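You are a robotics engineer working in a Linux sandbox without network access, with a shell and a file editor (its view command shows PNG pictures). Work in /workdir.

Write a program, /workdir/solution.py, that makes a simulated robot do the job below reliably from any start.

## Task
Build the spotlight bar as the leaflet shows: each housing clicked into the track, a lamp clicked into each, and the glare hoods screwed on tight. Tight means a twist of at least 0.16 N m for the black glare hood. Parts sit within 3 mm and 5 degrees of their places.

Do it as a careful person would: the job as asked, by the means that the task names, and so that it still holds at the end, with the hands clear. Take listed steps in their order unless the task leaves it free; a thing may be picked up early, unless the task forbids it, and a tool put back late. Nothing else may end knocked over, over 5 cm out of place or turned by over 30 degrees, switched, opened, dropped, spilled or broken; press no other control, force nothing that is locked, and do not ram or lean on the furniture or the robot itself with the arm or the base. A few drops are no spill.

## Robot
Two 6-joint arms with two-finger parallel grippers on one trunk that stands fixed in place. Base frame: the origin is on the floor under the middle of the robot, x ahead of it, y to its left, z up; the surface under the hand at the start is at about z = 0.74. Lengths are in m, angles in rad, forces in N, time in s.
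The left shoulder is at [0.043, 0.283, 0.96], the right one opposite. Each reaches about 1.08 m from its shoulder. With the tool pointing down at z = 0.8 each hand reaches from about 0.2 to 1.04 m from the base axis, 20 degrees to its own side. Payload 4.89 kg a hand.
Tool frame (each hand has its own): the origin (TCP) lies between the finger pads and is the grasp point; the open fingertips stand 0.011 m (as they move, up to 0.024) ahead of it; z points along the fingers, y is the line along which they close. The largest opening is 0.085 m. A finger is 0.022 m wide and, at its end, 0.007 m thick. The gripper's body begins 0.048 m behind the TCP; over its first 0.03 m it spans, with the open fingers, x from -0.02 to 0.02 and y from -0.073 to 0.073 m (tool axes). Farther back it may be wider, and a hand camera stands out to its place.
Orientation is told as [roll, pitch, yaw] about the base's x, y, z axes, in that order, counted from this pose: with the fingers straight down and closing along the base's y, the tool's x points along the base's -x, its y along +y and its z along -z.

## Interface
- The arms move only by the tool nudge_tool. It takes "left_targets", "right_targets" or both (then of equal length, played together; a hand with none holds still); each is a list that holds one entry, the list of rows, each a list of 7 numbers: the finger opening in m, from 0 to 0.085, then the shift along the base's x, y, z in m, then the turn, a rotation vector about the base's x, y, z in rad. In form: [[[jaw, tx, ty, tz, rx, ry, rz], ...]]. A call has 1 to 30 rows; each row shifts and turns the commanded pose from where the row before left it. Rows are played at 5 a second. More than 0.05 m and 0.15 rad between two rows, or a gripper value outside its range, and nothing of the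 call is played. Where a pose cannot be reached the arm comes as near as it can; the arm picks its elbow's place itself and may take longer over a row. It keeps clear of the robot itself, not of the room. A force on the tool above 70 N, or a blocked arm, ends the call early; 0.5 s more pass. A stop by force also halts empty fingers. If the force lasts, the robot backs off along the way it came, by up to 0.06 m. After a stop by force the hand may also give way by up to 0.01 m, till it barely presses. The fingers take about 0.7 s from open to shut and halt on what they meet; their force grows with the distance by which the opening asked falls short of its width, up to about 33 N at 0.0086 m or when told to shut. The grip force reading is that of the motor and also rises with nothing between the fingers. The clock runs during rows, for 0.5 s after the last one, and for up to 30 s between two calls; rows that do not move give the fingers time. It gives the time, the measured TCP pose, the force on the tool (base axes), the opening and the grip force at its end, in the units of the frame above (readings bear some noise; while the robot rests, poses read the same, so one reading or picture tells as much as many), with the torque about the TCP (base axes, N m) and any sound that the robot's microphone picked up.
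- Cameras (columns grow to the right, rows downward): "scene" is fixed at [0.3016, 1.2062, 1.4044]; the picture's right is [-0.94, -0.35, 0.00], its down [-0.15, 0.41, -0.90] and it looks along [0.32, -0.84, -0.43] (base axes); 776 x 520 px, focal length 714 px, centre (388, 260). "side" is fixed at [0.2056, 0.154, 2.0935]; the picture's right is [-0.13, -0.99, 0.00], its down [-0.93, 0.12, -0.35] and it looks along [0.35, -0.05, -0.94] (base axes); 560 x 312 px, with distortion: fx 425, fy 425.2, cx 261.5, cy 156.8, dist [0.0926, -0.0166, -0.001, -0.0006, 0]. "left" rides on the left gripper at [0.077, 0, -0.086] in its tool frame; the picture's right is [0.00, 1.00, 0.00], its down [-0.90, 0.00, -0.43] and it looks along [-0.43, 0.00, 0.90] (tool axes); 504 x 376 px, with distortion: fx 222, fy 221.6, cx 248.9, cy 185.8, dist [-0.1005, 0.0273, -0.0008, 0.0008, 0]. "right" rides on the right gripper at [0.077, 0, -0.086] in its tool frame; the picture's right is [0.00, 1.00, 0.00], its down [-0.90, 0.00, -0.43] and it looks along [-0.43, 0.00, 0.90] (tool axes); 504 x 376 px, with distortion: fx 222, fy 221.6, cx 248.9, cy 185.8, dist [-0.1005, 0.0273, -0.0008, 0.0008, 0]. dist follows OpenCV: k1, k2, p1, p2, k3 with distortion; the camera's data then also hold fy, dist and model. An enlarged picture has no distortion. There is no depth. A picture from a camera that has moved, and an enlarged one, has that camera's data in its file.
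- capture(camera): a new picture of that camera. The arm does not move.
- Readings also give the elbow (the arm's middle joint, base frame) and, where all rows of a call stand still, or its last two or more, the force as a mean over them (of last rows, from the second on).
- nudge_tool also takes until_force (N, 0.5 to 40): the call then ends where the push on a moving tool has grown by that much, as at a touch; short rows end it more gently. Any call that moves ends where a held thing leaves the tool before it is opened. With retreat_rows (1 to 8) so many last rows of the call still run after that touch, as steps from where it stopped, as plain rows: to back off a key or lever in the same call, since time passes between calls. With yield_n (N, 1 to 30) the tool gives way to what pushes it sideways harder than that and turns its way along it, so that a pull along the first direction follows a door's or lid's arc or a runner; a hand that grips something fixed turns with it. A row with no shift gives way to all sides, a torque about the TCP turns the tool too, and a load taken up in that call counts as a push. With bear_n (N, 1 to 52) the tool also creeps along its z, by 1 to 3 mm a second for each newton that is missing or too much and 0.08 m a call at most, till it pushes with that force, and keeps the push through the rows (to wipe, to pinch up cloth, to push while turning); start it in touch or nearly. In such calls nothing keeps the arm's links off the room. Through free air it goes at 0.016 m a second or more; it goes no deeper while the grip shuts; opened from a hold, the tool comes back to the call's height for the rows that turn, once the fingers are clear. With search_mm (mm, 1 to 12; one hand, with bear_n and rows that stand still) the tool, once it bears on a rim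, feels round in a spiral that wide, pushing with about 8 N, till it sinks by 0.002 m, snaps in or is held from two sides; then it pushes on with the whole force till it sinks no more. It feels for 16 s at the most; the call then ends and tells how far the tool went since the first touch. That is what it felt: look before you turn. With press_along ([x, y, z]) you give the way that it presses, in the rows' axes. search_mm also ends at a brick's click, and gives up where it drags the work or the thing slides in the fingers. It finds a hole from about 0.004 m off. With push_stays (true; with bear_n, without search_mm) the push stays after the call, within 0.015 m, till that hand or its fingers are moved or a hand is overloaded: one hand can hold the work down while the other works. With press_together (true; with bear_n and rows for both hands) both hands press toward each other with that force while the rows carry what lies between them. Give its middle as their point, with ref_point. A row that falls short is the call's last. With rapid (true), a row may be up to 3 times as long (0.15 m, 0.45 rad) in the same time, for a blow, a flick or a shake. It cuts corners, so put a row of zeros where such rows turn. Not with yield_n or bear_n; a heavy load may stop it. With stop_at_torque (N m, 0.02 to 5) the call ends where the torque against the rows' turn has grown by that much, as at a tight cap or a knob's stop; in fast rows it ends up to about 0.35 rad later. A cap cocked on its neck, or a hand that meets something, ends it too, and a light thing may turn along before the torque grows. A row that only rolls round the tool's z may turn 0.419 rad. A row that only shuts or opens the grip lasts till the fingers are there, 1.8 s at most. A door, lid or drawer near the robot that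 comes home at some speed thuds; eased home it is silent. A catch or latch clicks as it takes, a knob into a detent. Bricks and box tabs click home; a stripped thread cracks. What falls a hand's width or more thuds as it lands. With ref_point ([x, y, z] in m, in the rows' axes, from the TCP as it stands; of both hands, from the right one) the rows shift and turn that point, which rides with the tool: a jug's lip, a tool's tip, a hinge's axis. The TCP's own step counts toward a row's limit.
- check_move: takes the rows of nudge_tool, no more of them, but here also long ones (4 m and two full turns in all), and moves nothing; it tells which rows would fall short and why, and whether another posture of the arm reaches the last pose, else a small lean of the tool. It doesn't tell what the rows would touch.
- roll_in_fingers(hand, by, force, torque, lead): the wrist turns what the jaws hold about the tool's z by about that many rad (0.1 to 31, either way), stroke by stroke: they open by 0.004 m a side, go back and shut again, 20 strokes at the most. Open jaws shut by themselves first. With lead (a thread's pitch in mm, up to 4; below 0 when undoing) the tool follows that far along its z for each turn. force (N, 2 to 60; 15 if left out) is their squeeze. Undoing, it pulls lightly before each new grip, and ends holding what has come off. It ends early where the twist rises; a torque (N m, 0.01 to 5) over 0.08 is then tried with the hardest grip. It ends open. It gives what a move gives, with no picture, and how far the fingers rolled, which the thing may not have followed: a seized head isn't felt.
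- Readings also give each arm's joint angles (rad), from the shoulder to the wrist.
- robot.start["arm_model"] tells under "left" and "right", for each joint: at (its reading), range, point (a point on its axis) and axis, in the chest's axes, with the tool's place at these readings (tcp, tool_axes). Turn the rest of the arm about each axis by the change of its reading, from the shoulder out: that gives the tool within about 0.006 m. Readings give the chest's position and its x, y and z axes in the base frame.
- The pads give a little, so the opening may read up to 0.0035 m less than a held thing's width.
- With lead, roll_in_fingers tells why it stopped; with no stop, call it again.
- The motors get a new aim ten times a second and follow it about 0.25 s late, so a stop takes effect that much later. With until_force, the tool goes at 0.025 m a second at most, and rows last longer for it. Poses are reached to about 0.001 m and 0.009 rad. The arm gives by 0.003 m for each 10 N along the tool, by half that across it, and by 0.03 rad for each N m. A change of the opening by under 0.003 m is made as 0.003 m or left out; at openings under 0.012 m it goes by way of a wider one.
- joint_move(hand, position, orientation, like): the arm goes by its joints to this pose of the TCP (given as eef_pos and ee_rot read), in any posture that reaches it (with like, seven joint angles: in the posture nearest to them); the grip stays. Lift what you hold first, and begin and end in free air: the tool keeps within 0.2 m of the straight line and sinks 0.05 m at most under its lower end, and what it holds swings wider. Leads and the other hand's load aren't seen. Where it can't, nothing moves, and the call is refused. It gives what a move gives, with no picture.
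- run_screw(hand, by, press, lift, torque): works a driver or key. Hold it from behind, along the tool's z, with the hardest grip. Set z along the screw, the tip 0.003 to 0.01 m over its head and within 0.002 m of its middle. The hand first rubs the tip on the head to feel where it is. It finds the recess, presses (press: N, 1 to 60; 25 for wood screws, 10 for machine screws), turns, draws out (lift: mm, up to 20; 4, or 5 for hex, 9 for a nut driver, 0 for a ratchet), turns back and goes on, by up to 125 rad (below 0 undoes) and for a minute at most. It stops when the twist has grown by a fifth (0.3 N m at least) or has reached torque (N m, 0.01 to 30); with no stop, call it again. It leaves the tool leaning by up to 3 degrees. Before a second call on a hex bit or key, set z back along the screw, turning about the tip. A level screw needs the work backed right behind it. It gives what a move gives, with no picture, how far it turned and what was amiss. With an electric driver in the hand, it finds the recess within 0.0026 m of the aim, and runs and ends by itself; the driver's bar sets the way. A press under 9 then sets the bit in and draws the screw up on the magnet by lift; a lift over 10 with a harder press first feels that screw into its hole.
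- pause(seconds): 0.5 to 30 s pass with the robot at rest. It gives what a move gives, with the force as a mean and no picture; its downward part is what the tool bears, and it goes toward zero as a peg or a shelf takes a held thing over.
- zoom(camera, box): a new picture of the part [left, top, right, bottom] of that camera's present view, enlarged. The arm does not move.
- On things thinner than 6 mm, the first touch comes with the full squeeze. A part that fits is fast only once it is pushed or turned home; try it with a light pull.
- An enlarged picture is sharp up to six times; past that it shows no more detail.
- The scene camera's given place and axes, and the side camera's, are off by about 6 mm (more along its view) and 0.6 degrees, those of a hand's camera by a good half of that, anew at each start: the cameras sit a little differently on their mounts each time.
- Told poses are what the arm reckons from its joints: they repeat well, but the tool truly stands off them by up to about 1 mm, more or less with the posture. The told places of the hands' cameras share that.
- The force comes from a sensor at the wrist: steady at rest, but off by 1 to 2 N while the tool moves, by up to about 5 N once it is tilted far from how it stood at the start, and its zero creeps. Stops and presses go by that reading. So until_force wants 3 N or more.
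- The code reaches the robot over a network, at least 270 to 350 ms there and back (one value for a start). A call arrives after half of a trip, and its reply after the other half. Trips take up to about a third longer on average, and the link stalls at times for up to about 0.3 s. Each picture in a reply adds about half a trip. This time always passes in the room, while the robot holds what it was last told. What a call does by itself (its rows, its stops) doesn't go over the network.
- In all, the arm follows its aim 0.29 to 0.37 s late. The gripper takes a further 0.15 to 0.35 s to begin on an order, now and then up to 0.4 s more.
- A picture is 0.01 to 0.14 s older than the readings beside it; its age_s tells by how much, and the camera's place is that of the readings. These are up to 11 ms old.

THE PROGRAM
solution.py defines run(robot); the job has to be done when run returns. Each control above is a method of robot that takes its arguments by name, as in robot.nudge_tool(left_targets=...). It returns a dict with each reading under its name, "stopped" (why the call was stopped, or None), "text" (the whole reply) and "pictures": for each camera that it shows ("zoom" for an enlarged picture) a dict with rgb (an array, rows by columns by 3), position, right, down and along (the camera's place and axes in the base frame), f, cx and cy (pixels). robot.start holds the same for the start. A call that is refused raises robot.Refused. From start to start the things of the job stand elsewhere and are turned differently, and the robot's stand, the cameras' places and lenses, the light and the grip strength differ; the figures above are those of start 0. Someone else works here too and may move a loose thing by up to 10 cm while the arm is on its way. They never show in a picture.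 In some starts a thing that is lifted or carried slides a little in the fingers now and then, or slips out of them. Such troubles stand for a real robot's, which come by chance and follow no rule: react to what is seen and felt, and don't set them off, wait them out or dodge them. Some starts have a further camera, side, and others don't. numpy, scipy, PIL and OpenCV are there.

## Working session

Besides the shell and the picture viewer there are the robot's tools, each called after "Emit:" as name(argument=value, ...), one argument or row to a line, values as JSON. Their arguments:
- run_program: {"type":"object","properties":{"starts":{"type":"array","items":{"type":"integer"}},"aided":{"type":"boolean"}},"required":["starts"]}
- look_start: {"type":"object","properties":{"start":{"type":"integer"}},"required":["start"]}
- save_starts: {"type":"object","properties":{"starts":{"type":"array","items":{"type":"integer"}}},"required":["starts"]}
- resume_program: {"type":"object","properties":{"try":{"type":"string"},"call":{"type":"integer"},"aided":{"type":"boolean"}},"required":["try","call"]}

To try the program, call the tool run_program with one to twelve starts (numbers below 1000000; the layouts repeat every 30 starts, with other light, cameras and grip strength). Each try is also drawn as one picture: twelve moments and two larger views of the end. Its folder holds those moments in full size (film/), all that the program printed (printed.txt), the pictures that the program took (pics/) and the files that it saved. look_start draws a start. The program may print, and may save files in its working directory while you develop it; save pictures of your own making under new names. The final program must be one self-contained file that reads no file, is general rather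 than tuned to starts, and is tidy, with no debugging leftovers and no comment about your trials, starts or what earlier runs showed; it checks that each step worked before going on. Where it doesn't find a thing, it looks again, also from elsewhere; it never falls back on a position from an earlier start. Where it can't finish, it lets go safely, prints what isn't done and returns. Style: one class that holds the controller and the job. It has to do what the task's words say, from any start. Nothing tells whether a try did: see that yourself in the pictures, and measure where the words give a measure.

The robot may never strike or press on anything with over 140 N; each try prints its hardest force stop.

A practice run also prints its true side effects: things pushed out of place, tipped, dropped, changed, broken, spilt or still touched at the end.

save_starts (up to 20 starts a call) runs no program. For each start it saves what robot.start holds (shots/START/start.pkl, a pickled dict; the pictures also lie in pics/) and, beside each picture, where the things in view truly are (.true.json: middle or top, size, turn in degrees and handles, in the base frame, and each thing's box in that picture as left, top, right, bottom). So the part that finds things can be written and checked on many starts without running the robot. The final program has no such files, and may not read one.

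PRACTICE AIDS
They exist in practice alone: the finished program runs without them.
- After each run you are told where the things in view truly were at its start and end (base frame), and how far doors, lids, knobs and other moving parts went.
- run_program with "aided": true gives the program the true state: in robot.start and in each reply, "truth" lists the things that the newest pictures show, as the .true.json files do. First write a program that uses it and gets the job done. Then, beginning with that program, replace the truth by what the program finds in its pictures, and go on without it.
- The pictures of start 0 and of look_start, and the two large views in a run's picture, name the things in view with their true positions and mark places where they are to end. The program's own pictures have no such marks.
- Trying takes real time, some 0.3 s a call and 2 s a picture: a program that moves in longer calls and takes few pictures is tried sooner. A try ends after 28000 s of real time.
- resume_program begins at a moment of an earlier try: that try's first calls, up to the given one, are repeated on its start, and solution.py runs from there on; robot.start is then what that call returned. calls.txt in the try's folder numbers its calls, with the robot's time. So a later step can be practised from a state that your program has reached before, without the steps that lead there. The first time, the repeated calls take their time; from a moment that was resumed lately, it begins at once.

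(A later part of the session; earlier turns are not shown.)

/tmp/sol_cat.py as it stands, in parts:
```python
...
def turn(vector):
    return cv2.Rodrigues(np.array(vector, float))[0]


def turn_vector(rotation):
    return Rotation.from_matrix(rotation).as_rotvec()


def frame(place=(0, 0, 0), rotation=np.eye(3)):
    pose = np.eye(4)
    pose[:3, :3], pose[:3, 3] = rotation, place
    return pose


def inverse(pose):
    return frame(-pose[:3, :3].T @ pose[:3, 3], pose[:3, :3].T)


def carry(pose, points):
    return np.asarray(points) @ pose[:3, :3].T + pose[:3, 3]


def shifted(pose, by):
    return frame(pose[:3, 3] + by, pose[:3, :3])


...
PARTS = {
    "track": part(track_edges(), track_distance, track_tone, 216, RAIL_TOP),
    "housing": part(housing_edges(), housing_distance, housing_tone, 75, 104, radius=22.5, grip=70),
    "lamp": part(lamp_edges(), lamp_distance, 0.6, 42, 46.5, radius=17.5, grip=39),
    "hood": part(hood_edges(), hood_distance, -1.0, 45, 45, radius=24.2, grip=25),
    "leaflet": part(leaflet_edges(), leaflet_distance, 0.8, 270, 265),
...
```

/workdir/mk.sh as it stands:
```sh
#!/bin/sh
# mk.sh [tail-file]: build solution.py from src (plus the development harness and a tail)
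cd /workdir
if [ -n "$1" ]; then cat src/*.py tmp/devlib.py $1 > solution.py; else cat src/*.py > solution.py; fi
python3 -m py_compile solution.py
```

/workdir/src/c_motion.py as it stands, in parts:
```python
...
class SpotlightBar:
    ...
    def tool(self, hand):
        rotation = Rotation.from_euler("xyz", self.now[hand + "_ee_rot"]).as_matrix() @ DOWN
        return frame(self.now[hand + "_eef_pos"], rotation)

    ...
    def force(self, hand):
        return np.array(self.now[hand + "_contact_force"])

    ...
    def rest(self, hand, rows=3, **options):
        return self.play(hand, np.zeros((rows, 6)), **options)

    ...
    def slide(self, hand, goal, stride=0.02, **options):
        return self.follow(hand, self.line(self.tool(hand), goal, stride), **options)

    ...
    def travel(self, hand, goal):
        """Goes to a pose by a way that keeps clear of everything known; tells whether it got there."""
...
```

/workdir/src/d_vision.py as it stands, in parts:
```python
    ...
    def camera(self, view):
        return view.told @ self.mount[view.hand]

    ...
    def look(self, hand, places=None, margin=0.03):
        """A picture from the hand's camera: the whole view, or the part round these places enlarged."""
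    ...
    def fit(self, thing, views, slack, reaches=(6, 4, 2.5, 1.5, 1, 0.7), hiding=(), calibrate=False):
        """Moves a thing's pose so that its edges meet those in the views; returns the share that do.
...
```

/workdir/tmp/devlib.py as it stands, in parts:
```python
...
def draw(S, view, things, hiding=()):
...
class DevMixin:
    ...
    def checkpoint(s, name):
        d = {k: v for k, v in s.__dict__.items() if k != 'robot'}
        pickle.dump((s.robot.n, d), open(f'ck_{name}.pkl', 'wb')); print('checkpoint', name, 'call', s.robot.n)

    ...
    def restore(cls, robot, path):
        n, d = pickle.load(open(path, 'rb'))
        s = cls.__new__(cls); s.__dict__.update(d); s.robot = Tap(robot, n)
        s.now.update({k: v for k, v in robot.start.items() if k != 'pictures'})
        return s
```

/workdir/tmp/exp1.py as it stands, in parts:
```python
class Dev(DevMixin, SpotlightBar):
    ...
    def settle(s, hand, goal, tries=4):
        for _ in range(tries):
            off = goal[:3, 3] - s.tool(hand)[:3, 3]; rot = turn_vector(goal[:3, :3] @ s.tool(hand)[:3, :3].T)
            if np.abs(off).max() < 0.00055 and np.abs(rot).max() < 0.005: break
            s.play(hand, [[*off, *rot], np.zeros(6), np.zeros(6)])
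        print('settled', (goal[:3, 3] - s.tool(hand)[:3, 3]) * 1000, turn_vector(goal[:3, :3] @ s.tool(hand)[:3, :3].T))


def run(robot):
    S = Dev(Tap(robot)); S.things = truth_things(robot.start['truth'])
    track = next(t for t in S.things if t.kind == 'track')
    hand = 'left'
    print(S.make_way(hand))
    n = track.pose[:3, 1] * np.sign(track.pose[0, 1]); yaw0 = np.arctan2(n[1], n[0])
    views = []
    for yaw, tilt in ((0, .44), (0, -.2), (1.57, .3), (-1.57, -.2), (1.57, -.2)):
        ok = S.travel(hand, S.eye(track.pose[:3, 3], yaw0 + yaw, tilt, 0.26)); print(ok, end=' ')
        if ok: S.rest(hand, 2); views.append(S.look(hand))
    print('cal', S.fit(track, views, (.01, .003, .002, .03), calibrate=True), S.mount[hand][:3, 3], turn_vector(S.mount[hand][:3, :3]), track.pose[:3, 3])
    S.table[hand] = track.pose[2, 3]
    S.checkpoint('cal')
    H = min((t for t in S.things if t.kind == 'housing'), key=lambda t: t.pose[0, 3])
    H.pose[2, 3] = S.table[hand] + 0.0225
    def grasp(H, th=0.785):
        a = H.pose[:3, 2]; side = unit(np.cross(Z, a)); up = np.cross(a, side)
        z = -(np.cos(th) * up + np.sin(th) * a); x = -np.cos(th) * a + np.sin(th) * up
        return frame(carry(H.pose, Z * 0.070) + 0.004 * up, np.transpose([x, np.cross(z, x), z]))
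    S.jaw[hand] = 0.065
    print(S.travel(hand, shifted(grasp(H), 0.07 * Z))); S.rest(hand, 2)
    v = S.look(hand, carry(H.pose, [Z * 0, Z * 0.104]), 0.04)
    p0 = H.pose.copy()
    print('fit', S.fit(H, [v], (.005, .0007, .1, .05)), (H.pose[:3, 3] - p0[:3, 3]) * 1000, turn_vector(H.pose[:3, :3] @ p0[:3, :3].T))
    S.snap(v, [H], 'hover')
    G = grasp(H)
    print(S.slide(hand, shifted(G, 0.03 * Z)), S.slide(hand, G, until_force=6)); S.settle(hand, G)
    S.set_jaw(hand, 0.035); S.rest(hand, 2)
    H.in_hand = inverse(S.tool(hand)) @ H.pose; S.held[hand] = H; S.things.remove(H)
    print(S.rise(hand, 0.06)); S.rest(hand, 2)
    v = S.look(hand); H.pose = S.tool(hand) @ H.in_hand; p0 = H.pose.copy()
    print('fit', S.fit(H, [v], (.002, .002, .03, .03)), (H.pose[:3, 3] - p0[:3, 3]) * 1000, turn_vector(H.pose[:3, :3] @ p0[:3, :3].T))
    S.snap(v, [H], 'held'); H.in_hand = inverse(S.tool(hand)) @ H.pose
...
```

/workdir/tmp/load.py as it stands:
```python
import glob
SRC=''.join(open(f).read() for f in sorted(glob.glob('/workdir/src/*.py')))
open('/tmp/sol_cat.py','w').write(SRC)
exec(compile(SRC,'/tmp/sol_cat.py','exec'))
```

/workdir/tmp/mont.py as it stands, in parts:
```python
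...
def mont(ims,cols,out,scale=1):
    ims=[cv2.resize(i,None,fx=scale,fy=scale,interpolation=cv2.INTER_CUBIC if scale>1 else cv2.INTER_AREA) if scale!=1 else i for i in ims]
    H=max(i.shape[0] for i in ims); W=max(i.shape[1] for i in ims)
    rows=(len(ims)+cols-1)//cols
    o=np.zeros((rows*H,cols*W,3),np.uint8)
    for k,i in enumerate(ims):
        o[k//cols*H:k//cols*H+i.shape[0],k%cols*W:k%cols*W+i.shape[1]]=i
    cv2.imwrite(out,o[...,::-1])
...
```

Emit:
run_program(
  starts=[0],
  aided=true,
)

```text
start 0: the program ran to its end; ended at 84 s after 42 calls; force stops 0; side effects: none; picture: runs/009_start0/film.png
truly, at the start (base frame, m): white lighting track middle [0.756, 0.08, 0.753], turned 79.0 degrees; white spot housing middle [0.505, 0.395, 0.762], turned -166.0 degrees; white spot housing middle [0.876, 0.455, 0.762], turned 162.0 degrees; white spot housing middle [0.639, 0.374, 0.762], turned -135.0 degrees; reflector lamp middle [0.665, -0.221, 0.782], turned -118.0 degrees; reflector lamp middle [0.724, -0.253, 0.782], turned -118.0 degrees; reflector lamp middle [0.784, -0.286, 0.782], turned -118.0 degrees; black glare hood middle [0.767, 0.377, 0.762], turned -146.0 degrees; black glare hood middle [0.58, 0.009, 0.762], turned 132.0 degrees; black glare hood middle [0.622, -0.111, 0.762], turned 90.0 degrees; wooden lamp block middle [0.724, -0.253, 0.757], turned -118.0 degrees
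truly, at the end (base frame, m): white lighting track middle [0.756, 0.08, 0.753], turned 79.0 degrees; white spot housing middle [0.725, 0.086, 0.769], turned 79.0 degrees; white spot housing middle [0.876, 0.455, 0.762], turned 162.0 degrees; white spot housing middle [0.639, 0.374, 0.762], turned -135.0 degrees; reflector lamp middle [0.665, -0.221, 0.782], turned -118.0 degrees; reflector lamp middle [0.724, -0.253, 0.782], turned -118.0 degrees; reflector lamp middle [0.784, -0.286, 0.782], turned -118.0 degrees; black glare hood middle [0.767, 0.377, 0.762], turned -146.0 degrees; black glare hood middle [0.58, 0.009, 0.762], turned 132.0 degrees; black glare hood middle [0.622, -0.111, 0.762], turned 90.0 degrees; leaflet middle [0.988, 0.163, 0.873], turned -89.0 degrees; wooden lamp block middle [0.724, -0.253, 0.757], turned -118.0 degrees
True
True True True True True cal 0.8754119973632168 [-0.0015  0.0002 -0.0043] [ 0.0023  0.0056 -0.0015] [0.7551 0.0785 0.7393]
checkpoint cal call 17
True
fit 0.991869918699187 [-0.1455 -0.6455  0.815 ] [ 0.003  0.002 -0.001]
True True
settled [-0.3252  0.224  -0.0526] [-0.0012 -0.0018  0.0005]
True
fit 0.9504950495049505 [-0.7911 -0.0917 -0.3383] [-0.0041  0.0046 -0.001 ]
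checkpoint held call 27
True
fit 0.9381443298969072 [-3.1408 -1.3304  1.1028] [ 0.0094  0.0834 -0.013 ]
fit 0.8303030303030303 [ 1.2586  0.452  -1.1377] [ 0.001  -0.0035  0.0003]
settled [ 0.0922 -0.4535  0.3061] [0.0012 0.0012 0.0024]
checkpoint over call 31
5 [ 0.1078  0.4535 18.6939] [ 3.7 -0.4  1.6] 
rel [ 0.316   0.9918 18.9049]
10 [-0.7922  0.3535 18.6939] [ 3.6 -1.   2.6] 
rel [ 0.2554  1.04   18.9172]
20 [-0.2922 -0.1465 17.7939] [ 3.4 -0.4  2. ] 
rel [-0.1729  0.643  18.8414]
```

```bash
cd /workdir; tail -n +18 runs/009_start0/tap.txt; cat > tmp/mv.py <<'E'
import sys,cv2,glob; sys.path.insert(0,'/workdir/tmp'); from mont import mont
cols,scale=int(sys.argv[1]),float(sys.argv[2]); ims=[]
for f in sys.argv[3:]:
    i=cv2.imread(f)[...,::-1].copy(); cv2.putText(i,'/'.join(f.split('/')[-2:])[:-4],(4,16),0,0.5,(255,255,0),1); ims.append(i)
mont(ims,cols,'/workdir/tmp/m.png',scale)
E
python3 tmp/mv.py 2 1 $(ls runs/009_start0/v_*.png | head -4)
```

```text
18 t=44.4 nudge_tool left {'rows': (19, 0.065, [-0.2534, 0.3384, -0.057, -0.6014, -0.0224, 0.4122])} -> p[0.5004, 0.4127, 0.8356] r[-0.002, 0.791, 1.813] F[0.8, 1.8, 1.7] T[-0.02, 0.13, 0.01] w0.0651 g0.1 stop=None []
19 t=45.9 nudge_tool left {'rows': (2, 0.065, [0.0, 0.0, 0.0, 0.0, 0.0, 0.0])} -> p[0.5005, 0.4128, 0.8358] r[-0.003, 0.787, 1.813] F[0.8, 1.4, 1.9] T[0.01, 0.12, 0.01] w0.0651 g0.0 stop=None []
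20 zoom left
21 t=47.9 nudge_tool left {'rows': (2, 0.065, [0.0001, -0.001, -0.039, 0.0047, 0.0034, -0.001])} -> p[0.5004, 0.4115, 0.7961] r[0.002, 0.782, 1.815] F[1.3, 1.7, 1.6] T[-0.02, 0.17, -0.05] w0.0651 g0.0 stop=None []
22 t=50.0 nudge_tool left {'until_force': 6, 'rows': (2, 0.065, [0.0002, 0.0003, -0.0293, 0.0007, -0.0013, 0.0005])} -> p[0.5009, 0.4116, 0.7669] r[0.002, 0.78, 1.815] F[1.1, 1.5, 1.9] T[0.03, 0.17, -0.03] w0.0651 g0.0 stop=None []
23 t=51.7 nudge_tool left {'rows': (1, 0.035, [0.0, 0.0, 0.0, 0.0, 0.0, 0.0])} -> p[0.5008, 0.4116, 0.767] r[0.002, 0.78, 1.815] F[1.1, 2.0, 1.7] T[-0.04, 0.18, -0.04] w0.0448 g28.7 stop=None []
24 t=53.1 nudge_tool left {'rows': (2, 0.035, [0.0, 0.0, 0.0, 0.0, 0.0, 0.0])} -> p[0.5008, 0.4116, 0.767] r[0.002, 0.78, 1.815] F[0.9, 1.9, 1.8] T[-0.03, 0.16, -0.02] w0.0448 g28.1 stop=None []
25 t=54.7 nudge_tool left {'rows': (3, 0.035, [0.0, 0.0, 0.06, 0.0, 0.0, 0.0])} -> p[0.5007, 0.4114, 0.8269] r[0.004, 0.78, 1.815] F[1.3, 1.7, -1.1] T[-0.13, 0.15, -0.08] w0.0448 g28.1 stop=None []
26 t=56.2 nudge_tool left {'rows': (2, 0.035, [0.0, 0.0, 0.0, 0.0, 0.0, 0.0])} -> p[0.5009, 0.4115, 0.8269] r[0.002, 0.78, 1.815] F[1.0, 1.8, -0.5] T[-0.09, 0.15, -0.08] w0.0448 g28.4 stop=None []
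27 capture left
28 t=63.7 nudge_tool left {'rows': (28, 0.035, [0.2496, -0.3329, 0.02, 1.4629, -1.4183, -1.2209])} -> p[0.7511, 0.0798, 0.8475] r[-0.007, -0.783, -0.201] F[2.8, -0.8, 0.5] T[0.05, 0.49, 0.14] w0.0448 g28.0 stop=None []
29 t=65.2 nudge_tool left {'rows': (2, 0.035, [0.0, 0.0, 0.0, 0.0, 0.0, 0.0])} -> p[0.7514, 0.0798, 0.8472] r[-0.007, -0.782, -0.201] F[2.6, -0.4, 0.5] T[0.01, 0.48, 0.1] w0.0448 g28.8 stop=None []
30 capture left
31 t=67.6 nudge_tool left {'rows': (3, 0.035, [-0.0025, 0.0011, -0.0109, -0.0063, -0.0933, 0.0139])} -> p[0.7488, 0.0814, 0.836] r[0.01, -0.876, -0.202] F[3.5, -0.1, 0.6] T[-0.03, 0.53, 0.08] w0.0448 g28.5 stop=None []
32 t=69.1 nudge_tool left {'until_force': 5, 'rows': (7, 0.035, [0.0001, -0.0005, -0.0277, 0.0012, 0.0012, 0.0024])} -> p[0.749, 0.0814, 0.833] r[0.009, -0.876, -0.202] F[3.8, -0.6, 1.8] T[-0.04, 0.48, 0.12] w0.0448 g28.8 stop=stopped in row 3 (left hand): the force on the tool changed by as much as was asked; the commanded pose now lies on the row's line, as far along as the tool got ["stopped in row 3 (left hand): the force on the tool changed by as much as was asked; the commanded pose now lies on the row's line, as far along as the tool got"]
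33 t=70.8 nudge_tool left {'rows': (3, 0.035, [0.0, 0.0, 0.0, 0.0, 0.0, 0.0])} -> p[0.749, 0.0814, 0.833] r[0.009, -0.876, -0.202] F[3.7, -0.4, 1.6] T[-0.06, 0.51, 0.07] w0.0448 g28.9 stop=None []
34 capture left
35 t=73.1 nudge_tool left {'until_force': 10, 'rows': (7, 0.035, [-0.0001, -0.0005, -0.0247, 0.0018, 0.001, 0.0032])} -> p[0.7481, 0.0812, 0.833] r[0.014, -0.883, -0.204] F[3.6, -0.8, 2.6] T[-0.14, 0.47, 0.07] w0.0448 g28.6 stop=stopped in row 4 (left hand): the force on the tool changed by as much as was asked; the commanded pose now lies on the row's line, as far along as the tool got ["stopped in row 4 (left hand): the force on the tool changed by as much as was asked; the commanded pose now lies on the row's line, as far along as the tool got"]
36 t=74.8 nudge_tool left {'rows': (3, 0.035, [0.0, 0.0, 0.0, 0.0, 0.0, 0.0])} -> p[0.7481, 0.0813, 0.833] r[0.012, -0.883, -0.204] F[3.6, -1.0, 2.6] T[-0.14, 0.49, 0.08] w0.0448 g28.5 stop=None []
37 capture left
38 t=77.2 nudge_tool left {'until_force': 20, 'rows': (7, 0.035, [0.0008, -0.0004, -0.0247, 0.0013, 0.0083, 0.0029])} -> p[0.7484, 0.0808, 0.8318] r[0.007, -0.875, -0.201] F[2.7, -0.2, 2.1] T[-0.08, 0.56, 0.08] w0.0448 g29.1 stop=stopped in row 5 (left hand): the force on the tool changed by as much as was asked; the commanded pose now lies on the row's line, as far along as the tool got ["stopped in row 5 (left hand): the force on the tool changed by as much as was asked; the commanded pose now lies on the row's line, as far along as the tool got"]
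39 t=78.8 nudge_tool left {'rows': (3, 0.035, [0.0, 0.0, 0.0, 0.0, 0.0, 0.0])} -> p[0.7486, 0.0808, 0.8321] r[0.016, -0.873, -0.206] F[3.4, -0.4, 2.0] T[-0.13, 0.49, 0.06] w0.0448 g28.5 stop=None []
40 capture left
41 t=81.3 nudge_tool left {'rows': (1, 0.065, [0.0, 0.0, 0.0, 0.0, 0.0, 0.0])} -> p[0.7485, 0.0808, 0.8321] r[0.016, -0.873, -0.206] F[3.2, -0.1, 1.7] T[-0.06, 0.51, 0.06] w0.0651 g0.1 stop=None []
42 t=83.3 nudge_tool left {'rows': (5, 0.065, [0.0, 0.0, 0.1, 0.0, 0.0, 0.0])} -> p[0.7487, 0.0806, 0.9319] r[0.016, -0.873, -0.206] F[2.9, -0.2, 1.0] T[-0.05, 0.4, 0.06] w0.0651 g0.1 stop=None []
```

View /workdir/tmp/m.png

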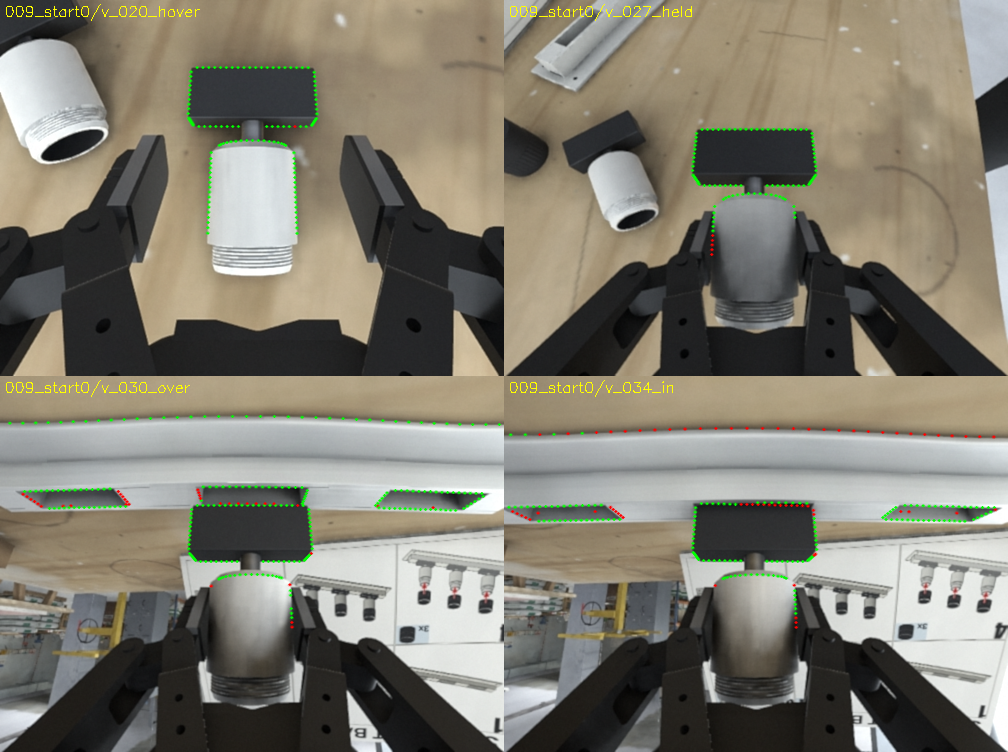

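```bash
cd /workdir; ls runs/009_start0/pics | tail -12; python3 - <<'E'
import cv2,glob,sys; sys.path.insert(0,'tmp'); from mont import mont
fs=sorted(glob.glob('runs/009_start0/pics/*left.png'))[-5:]
print(fs)
ims=[cv2.imread(f)[100:340,170:335,::-1] for f in fs[:3]]
mont(ims,3,'tmp/m.png',2.4)
E
```

```text
026_zoom.json
026_zoom.png
035_left.json
035_left.png
039_left.json
039_left.png
044_left.json
044_left.png
048_left.json
048_left.png
051_left.json
051_left.png
['runs/009_start0/pics/035_left.png', 'runs/009_start0/pics/039_left.png', 'runs/009_start0/pics/044_left.png', 'runs/009_start0/pics/048_left.png', 'runs/009_start0/pics/051_left.png']
```

View /workdir/tmp/m.png

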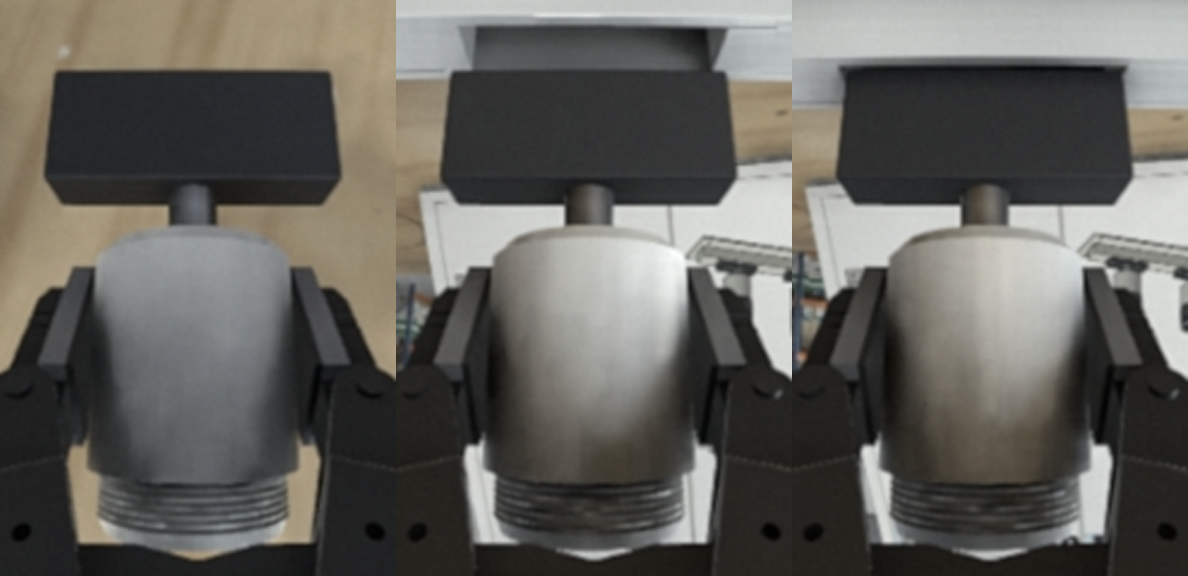

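```bash
cd /workdir; python3 - <<'E'
s=open('tmp/exp1.py').read()
head=s[:s.index('def run(robot)')]
open('tmp/exphead.py','w').write(head)
open('tmp/exp2.py','w').write(head+'''
def run(robot):
    S = Dev.restore(robot, '/workdir/runs/009_start0/ck_held.pkl'); hand = 'left'
    track = next(t for t in S.things if t.kind == 'track'); H = S.held[hand]; data = []
    def shot(tag, places=None, m=0.01):
        v = S.look(hand, places, m); data.append((tag, v)); return v
    def foot(): return carry(S.tool(hand) @ H.in_hand, [(-.035, 0, 0), (.035, 0, 0.03)])
    shot('held', foot()); shot('heldall', carry(S.tool(hand) @ H.in_hand, [(0, 0, 0), (0, 0, 0.104)]), 0.012)
    for flip in (0, np.pi):
        seat = track.pose @ frame((0, 0, 0.008), turn(Z * flip))
        T = seat @ inverse(H.in_hand)
        if T[0, 2] > 0: break
    print(S.travel(hand, shifted(T, 0.045 * Z))); S.rest(hand, 2)
    slot = carry(seat, [(-.0355, 0, .018), (.0355, 0, .018)])
    shot('over45'); shot('slot45', slot); shot('both45', np.vstack([slot, foot()]))
    S.settle(hand, shifted(T, 0.032 * Z)); shot('both32', np.vstack([slot, foot()]))
    S.settle(hand, shifted(T, 0.021 * Z)); shot('both21', np.vstack([slot, foot()]))
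    S.checkpoint('over')
    for f in (5, 10, 20, 35):
        S.slide(hand, shifted(T, -0.008 * Z), stride=0.004, until_force=f); S.rest(hand, 3)
        print(f, (S.tool(hand)[:3, 3] - T[:3, 3]) * 1000, S.force(hand), S.sounds)
        shot('in%d' % f, np.vstack([slot, foot()]))
    pickle.dump(data, open('data.pkl', 'wb'))
    S.checkpoint('in')
''')
E
./mk.sh tmp/exp2.py
```

```text
(no output)
```

Emit:
resume_program(
  try="009_start0",
  call=27,
  aided=true,
)

```text
start 0: the program ran to its end; ended at 88 s after 23 calls; force stops 0; side effects: sb spot1 is still touched; picture: runs/010_start0/film.png
truly, at the start (base frame, m): white lighting track middle [0.756, 0.08, 0.753], turned 79.0 degrees; white spot housing middle [0.505, 0.395, 0.762], turned -166.0 degrees; white spot housing middle [0.876, 0.455, 0.762], turned 162.0 degrees; white spot housing middle [0.639, 0.374, 0.762], turned -135.0 degrees; reflector lamp middle [0.665, -0.221, 0.782], turned -118.0 degrees; reflector lamp middle [0.724, -0.253, 0.782], turned -118.0 degrees; reflector lamp middle [0.784, -0.286, 0.782], turned -118.0 degrees; black glare hood middle [0.767, 0.377, 0.762], turned -146.0 degrees; black glare hood middle [0.58, 0.009, 0.762], turned 132.0 degrees; black glare hood middle [0.622, -0.111, 0.762], turned 90.0 degrees; wooden lamp block middle [0.724, -0.253, 0.757], turned -118.0 degrees
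truly, at the end (base frame, m): white lighting track middle [0.755, 0.078, 0.753], turned 79.0 degrees; white spot housing middle [0.755, 0.078, 0.8], turned 79.0 degrees; white spot housing middle [0.876, 0.455, 0.762], turned 162.0 degrees; white spot housing middle [0.639, 0.374, 0.762], turned -135.0 degrees; reflector lamp middle [0.665, -0.221, 0.782], turned -118.0 degrees; reflector lamp middle [0.724, -0.253, 0.782], turned -118.0 degrees; reflector lamp middle [0.784, -0.286, 0.782], turned -118.0 degrees; black glare hood middle [0.767, 0.377, 0.762], turned -146.0 degrees; black glare hood middle [0.58, 0.009, 0.762], turned 132.0 degrees; black glare hood middle [0.622, -0.111, 0.762], turned 90.0 degrees; leaflet middle [0.988, 0.163, 0.873], turned -89.0 degrees; wooden lamp block middle [0.724, -0.253, 0.757], turned -118.0 degrees
True
settled [-0.5135 -0.0508  0.1236] [-0.0007 -0.0026  0.0022]
settled [ 0.0865  0.1492 -0.0764] [-0.0007 -0.0026  0.0022]
checkpoint over call 38
5 [ 0.2135  0.5508 15.3764] [2.9 0.5 1.1] 
10 [ 0.2135  0.7508 15.1764] [2.8 0.5 1.2] 
20 [ 0.2135  0.0508 -0.1236] [ 2.1  1.2 16.1] 
35 [ 0.4135  0.4508 -2.9236] [ 3.2  3.5 25.3] heard: snap
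checkpoint in call 50
```

```bash
cd /workdir; cut -c1-420 runs/010_start0/tap.txt | grep -v zoom | tail -9; python3 - <<'E'
import pickle,sys; sys.path.insert(0,'tmp'); from mont import mont
import numpy as np,cv2
D=pickle.load(open('runs/010_start0/data.pkl','rb'))
ims=[]
for t,v in D:
    i=v.image.astype(np.uint8).copy(); cv2.putText(i,t,(4,20),0,0.7,(255,0,0),2); ims.append(i)
mont([ims[k] for k in (0,3,4,6,7,10)],3,'tmp/m.png',0.9)
E
```

```text
37 t=71.6 nudge_tool left {'rows': (3, 0.035, [-0.0005, -0.0001, -0.0109, -0.0007, -0.0026, 0.0022])} -> p[0.7504, 0.0785, 0.838] r[-0.002, -0.785, -0.206] F[2.9, 0.0, 0.6] T[-0.03, 0.49, 0.06] w0.0448 g28.9 stop=None []
39 t=73.9 nudge_tool left {'until_force': 5, 'rows': (8, 0.035, [0.0001, 0.0001, -0.0291, -0.0007, -0.0026, 0.0022])} -> p[0.7508, 0.0794, 0.8321] r[0.002, -0.789, -0.206] F[3.0, 0.3, 1.3] T[0.07, 0.44, 0.15] w0.0448 g28.9 stop=stopped in row 4 (left hand): the force on the tool changed by as much as was asked; the commanded pose now lies on the row's line, as far along as the tool got ["stopped in row 4 (left hand):
40 t=75.5 nudge_tool left {'rows': (3, 0.035, [0.0, 0.0, 0.0, 0.0, 0.0, 0.0])} -> p[0.7507, 0.0792, 0.8323] r[0.002, -0.789, -0.206] F[2.9, 0.5, 1.1] T[0.05, 0.47, 0.1] w0.0448 g28.1 stop=None []
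42 t=77.7 nudge_tool left {'until_force': 10, 'rows': (6, 0.035, [-0.0002, -0.0006, -0.0234, -0.0027, 0.0018, -0.0006])} -> p[0.7508, 0.0794, 0.832] r[0.002, -0.789, -0.206] F[3.1, 0.6, 1.4] T[0.08, 0.43, 0.15] w0.0448 g28.9 stop=stopped in row 3 (left hand): the force on the tool changed by as much as was asked; the commanded pose now lies on the row's line, as far along as the tool got ["stopped in row 3 (left hand
43 t=79.3 nudge_tool left {'rows': (3, 0.035, [0.0, 0.0, 0.0, 0.0, 0.0, 0.0])} -> p[0.7507, 0.0794, 0.8321] r[0.002, -0.789, -0.204] F[2.8, 0.5, 1.2] T[0.05, 0.44, 0.11] w0.0448 g28.4 stop=None []
45 t=82.1 nudge_tool left {'until_force': 20, 'rows': (6, 0.035, [-0.0002, -0.0008, -0.0232, -0.0027, 0.0018, -0.0026])} -> p[0.7506, 0.0787, 0.8169] r[-0.003, -0.801, -0.202] F[2.2, 1.3, 15.8] T[0.16, 0.61, 0.13] w0.0448 g28.8 stop=None []
46 t=83.8 nudge_tool left {'rows': (3, 0.035, [0.0, 0.0, 0.0, 0.0, 0.0, 0.0])} -> p[0.7507, 0.0787, 0.8168] r[-0.003, -0.801, -0.202] F[2.1, 1.2, 16.1] T[0.16, 0.57, 0.14] w0.0448 g28.6 stop=None []
48 t=85.8 nudge_tool left {'until_force': 35, 'rows': (2, 0.035, [-0.0002, -0.0001, -0.0079, 0.0032, 0.0129, -0.001])} -> p[0.7509, 0.0791, 0.8144] r[-0.004, -0.803, -0.201] F[3.5, 3.4, 26.2] T[0.07, 0.37, 0.12] w0.0448 g29.5 stop=None ['heard: snap']
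49 t=87.5 nudge_tool left {'rows': (3, 0.035, [0.0, 0.0, 0.0, 0.0, 0.0, 0.0])} -> p[0.7509, 0.0791, 0.814] r[-0.002, -0.803, -0.201] F[3.2, 3.5, 25.3] T[0.1, 0.33, 0.16] w0.0448 g28.9 stop=None []
```

View /workdir/tmp/m.png

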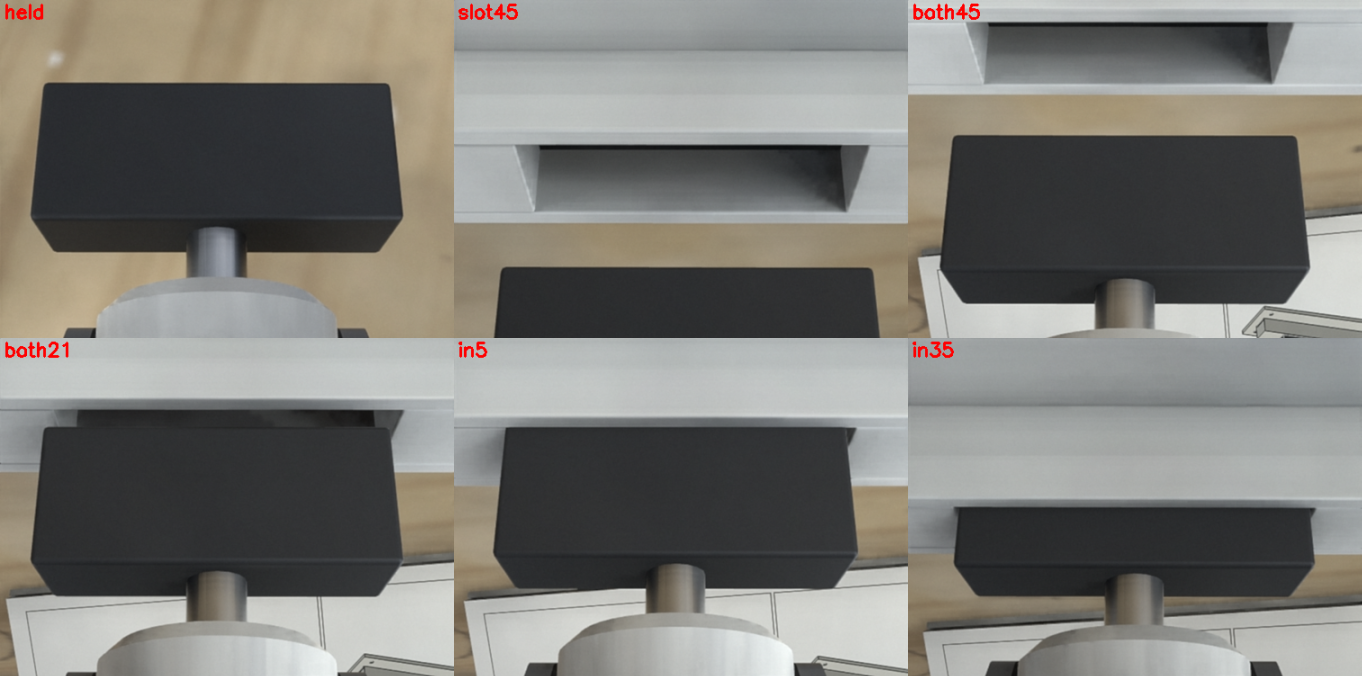

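```bash
cd /workdir; cat > tmp/t3.py <<'E'
exec(open('/workdir/tmp/load.py').read()); exec(open('/workdir/tmp/devlib.py').read())
import sys; sys.path.insert(0,'/workdir/tmp'); from mont import mont
class Dev(DevMixin,SpotlightBar): pass
def load(path):
    n,d=pickle.load(open(path,'rb')); S=Dev.__new__(Dev); S.__dict__.update(d); return S
def back(S,v,px,pose,z):
    cam=inverse(pose)@S.camera(v); d=cam[:3,:3]@np.r_[(np.array(px)-v.centre)/v.focal,1]
    return (cam[:3,3]+d*(z-cam[2,3])/d[2])*1000
E
cat > tmp/t4.py <<'E'
exec(open('/workdir/tmp/t3.py').read())
S=load('runs/010_start0/ck_over.pkl'); D=dict(pickle.load(open('runs/010_start0/data.pkl','rb')))
v=D['slot45']; im=v.image[135:260].astype(np.uint8)
im=np.clip((im.astype(float)-90)*2,0,255).astype(np.uint8)
mont([im[:,40:140],im[:,400:500]],2,'tmp/m.png',6)
E
python3 tmp/t4.py
```

```text
(no output)
```

View /workdir/tmp/m.png

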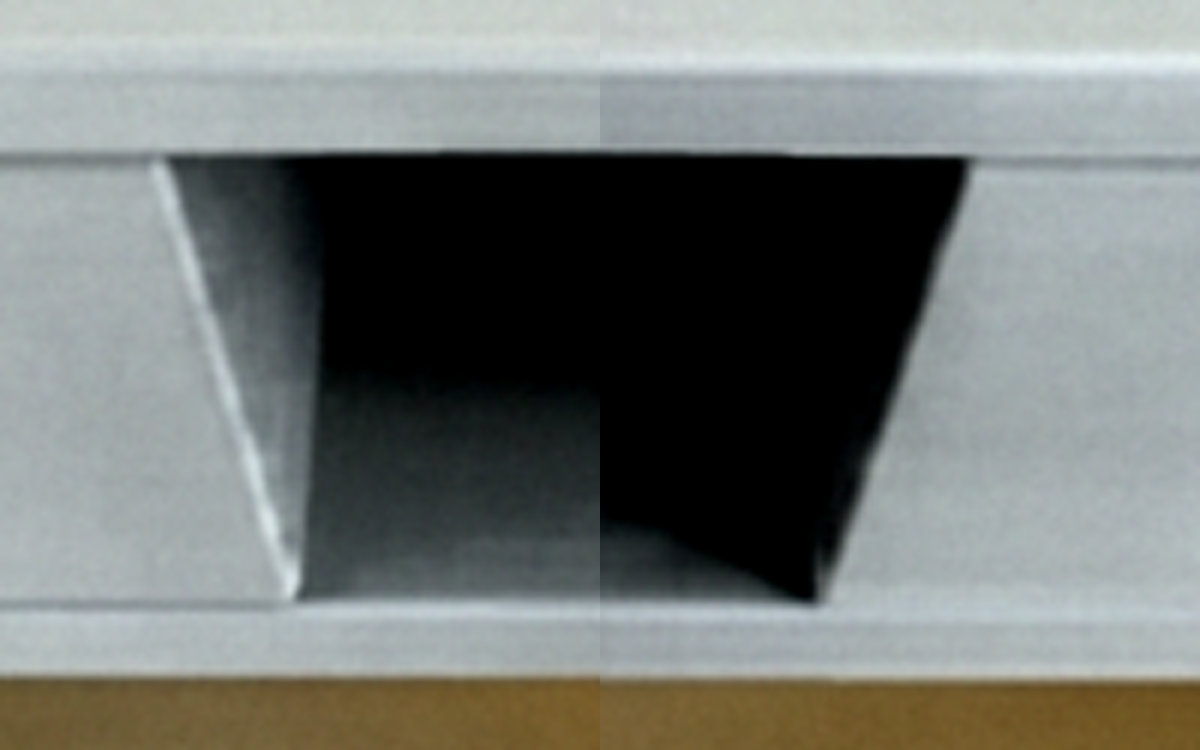

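```bash
cd /workdir; cat > tmp/t4.py <<'E'
exec(open('/workdir/tmp/t3.py').read())
S=load('runs/010_start0/ck_over.pkl'); D=dict(pickle.load(open('runs/010_start0/data.pkl','rb')))
track=next(t for t in S.things if t.kind=='track'); H=S.held['left']
v=D['slot45']
for nm,px in (('nearL',(40+158/6,135+158/6)),('farL',(40+292/6,135+600/6)),('nearR',(400+370/6,135+158/6)),('farR',(400+225/6,135+602/6)),('nearwall',(100,135+70/6)),('farwall',(100,135+678/6))):
    print(nm,back(S,v,np.array(px)-0.5,track.pose,0.026))
ims=[]
for tag in ('held','heldall','both45','both32','both21','in5','in10','in20','in35'):
    v=D[tag]; h=SimpleNamespace(kind='housing',pose=v.tool@H.in_hand)
    full=PARTS['housing'].edges; PARTS['housing'].edges=full[:152]
    sc=S.fit(h,[v],(.002,.002,.03,.03),hiding=[track]); ih=inverse(H.in_hand)@inverse(v.tool)@h.pose
    rel=inverse(track.pose)@h.pose
    print(tag,round(sc,2),ih[:3,3]*1000,turn_vector(ih[:3,:3]),'rel',rel[:3,3]*1000)
    ims.append(draw(S,v,[h,track])); PARTS['housing'].edges=full
for tag in ('over45','slot45','both45','both32'):
    v=D[tag]; h=SimpleNamespace(kind='housing',pose=v.tool@H.in_hand); t=copy.deepcopy(track)
    sc=S.fit(t,[v],(.002,.002,.002,.01),hiding=[h]); d=inverse(track.pose)@t.pose
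    print(tag,round(sc,2),d[:3,3]*1000,turn_vector(d[:3,:3]))
mont(ims[2:8],3,'tmp/m.png',0.9)
E
python3 tmp/t4.py
```

```text
nearL [-35.6488  10.8733  26.    ]
farL [-35.6935  -9.6428  26.    ]
nearR [35.9169 10.7783 26.    ]
farR [36.0567 -9.8471 26.    ]
nearwall [-28.9032  14.3769  26.    ]
farwall [-34.1457 -13.8583  26.    ]
held 1.0 [-0.1294  1.1156 -0.196 ] [ 0.0104 -0.001  -0.0015] rel [212.4802 286.3773  83.1808]
heldall 1.0 [-0.0978  0.8785 -0.2946] [ 0.0127 -0.0008 -0.002 ] rel [212.3773 286.3645  82.9438]
both45 1.0 [-1.9906  1.3299  1.0861] [ 0.0098 -0.0003 -0.0009] rel [-0.8826  1.7547 54.5541]
both32 1.0 [-1.7117  1.3967  0.6713] [ 0.0105 -0.001  -0.0001] rel [-1.5876  1.1766 40.54  ]
both21 0.82 [-2.122   1.6277  0.5486] [ 0.0062 -0.0014  0.004 ] rel [-2.3008  1.9292 29.6161]
in5 0.98 [-1.7592  1.1238  0.889 ] [-0.0028  0.0012  0.0049] rel [-0.9856  0.9753 24.2684]
in10 0.98 [-1.9079  1.2694  0.9676] [0.0004 0.0005 0.0017] rel [-0.9318  1.1583 24.1465]
in20 1.0 [-1.899   1.8613  0.8849] [ 0.0107  0.0003 -0.0047] rel [-1.8419  0.7495  8.8062]
in35 1.0 [-2.1502  2.2999  2.8752] [ 0.0148  0.0012 -0.0043] rel [-1.6061  0.9545  7.9972]
over45 0.79 [ 0.4147 -0.8314 -0.616 ] [-0.0025 -0.001  -0.0016]
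slot45 0.86 [0.3105 1.2332 0.5315] [ 0.0009 -0.0001 -0.0019]
both45 0.85 [0.3212 1.1414 0.5053] [ 0.0007 -0.0001 -0.0013]
both32 0.8 [0.362  1.4262 0.2906] [-0.     -0.0002 -0.0026]
```

View /workdir/tmp/m.png

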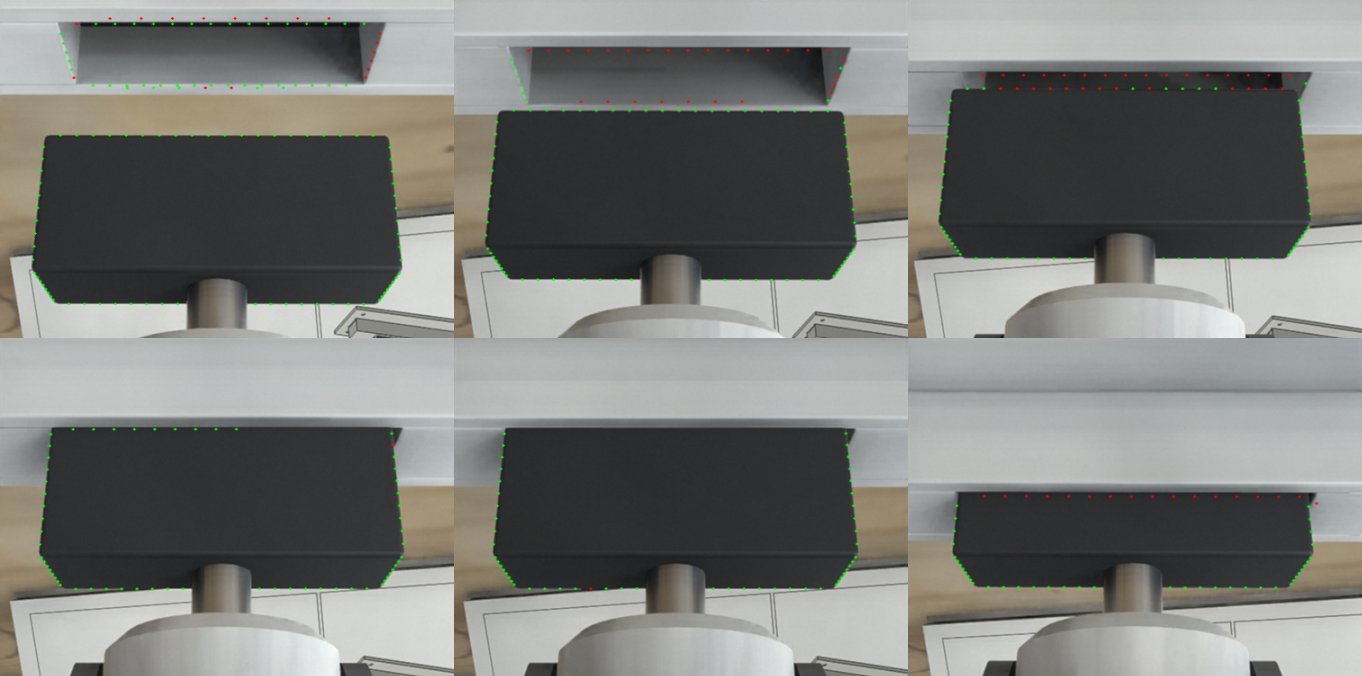

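```bash
cd /workdir; cat > tmp/t4.py <<'E'
exec(open('/workdir/tmp/t3.py').read())
S=load('runs/010_start0/ck_over.pkl'); D=dict(pickle.load(open('runs/010_start0/data.pkl','rb')))
for t,v in D.items():
    r=inverse(v.tool)@v.told; print(t,r[:3,3]*1000,turn_vector(r[:3,:3]),v.focal,v.centre)
for f in ('004','007'):
  L=pickle.load(open(f'runs/{f}_start0/log.pkl','rb'))
  for e in L[::3]:
    if e['pose'] is None: continue
    p=e['pic']; told=frame(p['position'],np.transpose([p['right'],p['down'],p['along']])); r=inverse(frame(*e['pose']))@told
    print(e['cam'],e['tag'],r[:3,3]*1000,turn_vector(r[:3,:3]), e['pose'][0])
E
python3 tmp/t4.py
```

```text
held [ 77.6595   0.8735 -85.6399] [-0.3485 -0.3497  1.5428] [732.7 732.7] [235.8 280.6]
heldall [ 77.6595   0.8735 -85.6399] [-0.3485 -0.3497  1.5428] [329.8 329.8] [249.4 110.4]
over45 [ 77.1384  -1.1898 -86.6876] [-0.351 -0.35   1.542] [222.  221.6] [248.4 185.3]
slot45 [ 77.1384  -1.1898 -86.6876] [-0.351 -0.35   1.542] [786.9 786.9] [253.5 499.6]
both45 [ 77.1384  -1.1898 -86.6876] [-0.351  -0.35    1.5419] [728.4 728.4] [235.9 337.9]
both32 [ 77.4645  -0.8956 -86.4486] [-0.3507 -0.35    1.5418] [731. 731.] [235.8 311. ]
both21 [ 77.6851  -1.3487 -86.5267] [-0.3508 -0.3496  1.5416] [732.7 732.7] [235.8 287.4]
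in5 [ 77.0059  -0.8226 -86.6482] [-0.3489 -0.349   1.5415] [717.9 717.9] [241.2 278.7]
in10 [ 76.9786  -0.7871 -86.6206] [-0.3483 -0.3504  1.5422] [717.9 717.9] [241.2 278.7]
in20 [ 77.1622  -0.931  -86.6463] [-0.3487 -0.3495  1.5425] [708.1 708.1] [244.8 277.6]
in35 [ 77.2038  -1.2382 -86.5913] [-0.3491 -0.3488  1.5419] [702.9 702.9] [246.4 278.6]
left track [ 77.9406  -0.8588 -86.1173] [-0.349  -0.3514  1.5406] [0.7729 0.0761 0.8781]
left track [ 77.2067  -0.9868 -85.9468] [-0.3504 -0.3478  1.5419] [0.7065 0.0894 0.8693]
left track [ 78.0468   0.4827 -86.0812] [-0.3481 -0.3504  1.5431] [0.7594 0.097  0.8793]
left housing [ 75.7331  -1.4685 -86.3605] [-0.3488 -0.3487  1.5402] [0.513  0.3634 0.851 ]
left hood [ 77.7178  -0.1986 -85.9162] [-0.348  -0.3517  1.5412] [0.6122 0.009  0.8512]
right lamp [ 76.9018  -0.0438 -85.1013] [-0.3501 -0.3476  1.5409] [ 0.656  -0.2207  0.8949]
left track [ 76.935   -1.1297 -86.1818] [-0.3488 -0.3492  1.5415] [0.7784 0.0786 0.9002]
left track [ 77.5695  -1.0407 -85.9278] [-0.3506 -0.349   1.5412] [0.7056 0.0896 0.8892]
left track [ 77.2927  -0.9351 -85.7208] [-0.3493 -0.3498  1.5422] [0.7694 0.1421 0.883 ]
left track [ 78.1074   0.4203 -85.7054] [-0.3478 -0.3491  1.5427] [0.7582 0.0936 0.8981]
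left track [ 75.6916  -0.5476 -86.3295] [-0.3498 -0.3493  1.5414] [0.7544 0.0663 0.8975]
left track [ 75.6193  -0.3203 -86.0301] [-0.3494 -0.3479  1.5414] [0.7655 0.1311 0.8896]
left housing [ 77.7489  -0.807  -85.6749] [-0.3488 -0.3497  1.5417] [0.536  0.4028 0.8515]
left housing [ 76.3282  -0.9417 -86.4629] [-0.3508 -0.3481  1.5418] [0.5131 0.3629 0.8523]
left hood [ 77.3495  -1.106  -85.7941] [-0.3489 -0.3504  1.541 ] [0.6109 0.0097 0.8519]
left leaf [ 77.4612  -1.587  -85.8157] [-0.351  -0.3461  1.5408] [0.5998 0.1504 1.1001]
right track [ 77.1053   0.6505 -85.3953] [-0.3483 -0.3506  1.5419] [0.7424 0.0822 0.8994]
right track [ 77.3659   0.1324 -85.5121] [-0.3489 -0.3486  1.5407] [0.7308 0.0202 0.8831]
right track [ 76.4342   0.5356 -85.1397] [-0.3486 -0.3497  1.5408] [0.7558 0.0806 0.8996]
right track [ 76.2353  -0.5907 -85.5364] [-0.3495 -0.347   1.5406] [0.7474 0.0428 0.8919]
right lamp [ 76.1892  -0.4968 -85.5781] [-0.3492 -0.3466  1.5426] [0.7474 0.0428 0.8919]
right grip [ 77.5561   0.8189 -85.5525] [-0.3483 -0.35    1.5411] [ 0.5492 -0.04    1.0829]
right grip [ 77.557    0.5977 -85.5536] [-0.3498 -0.3485  1.5407] [ 0.5492 -0.04    1.0829]
```

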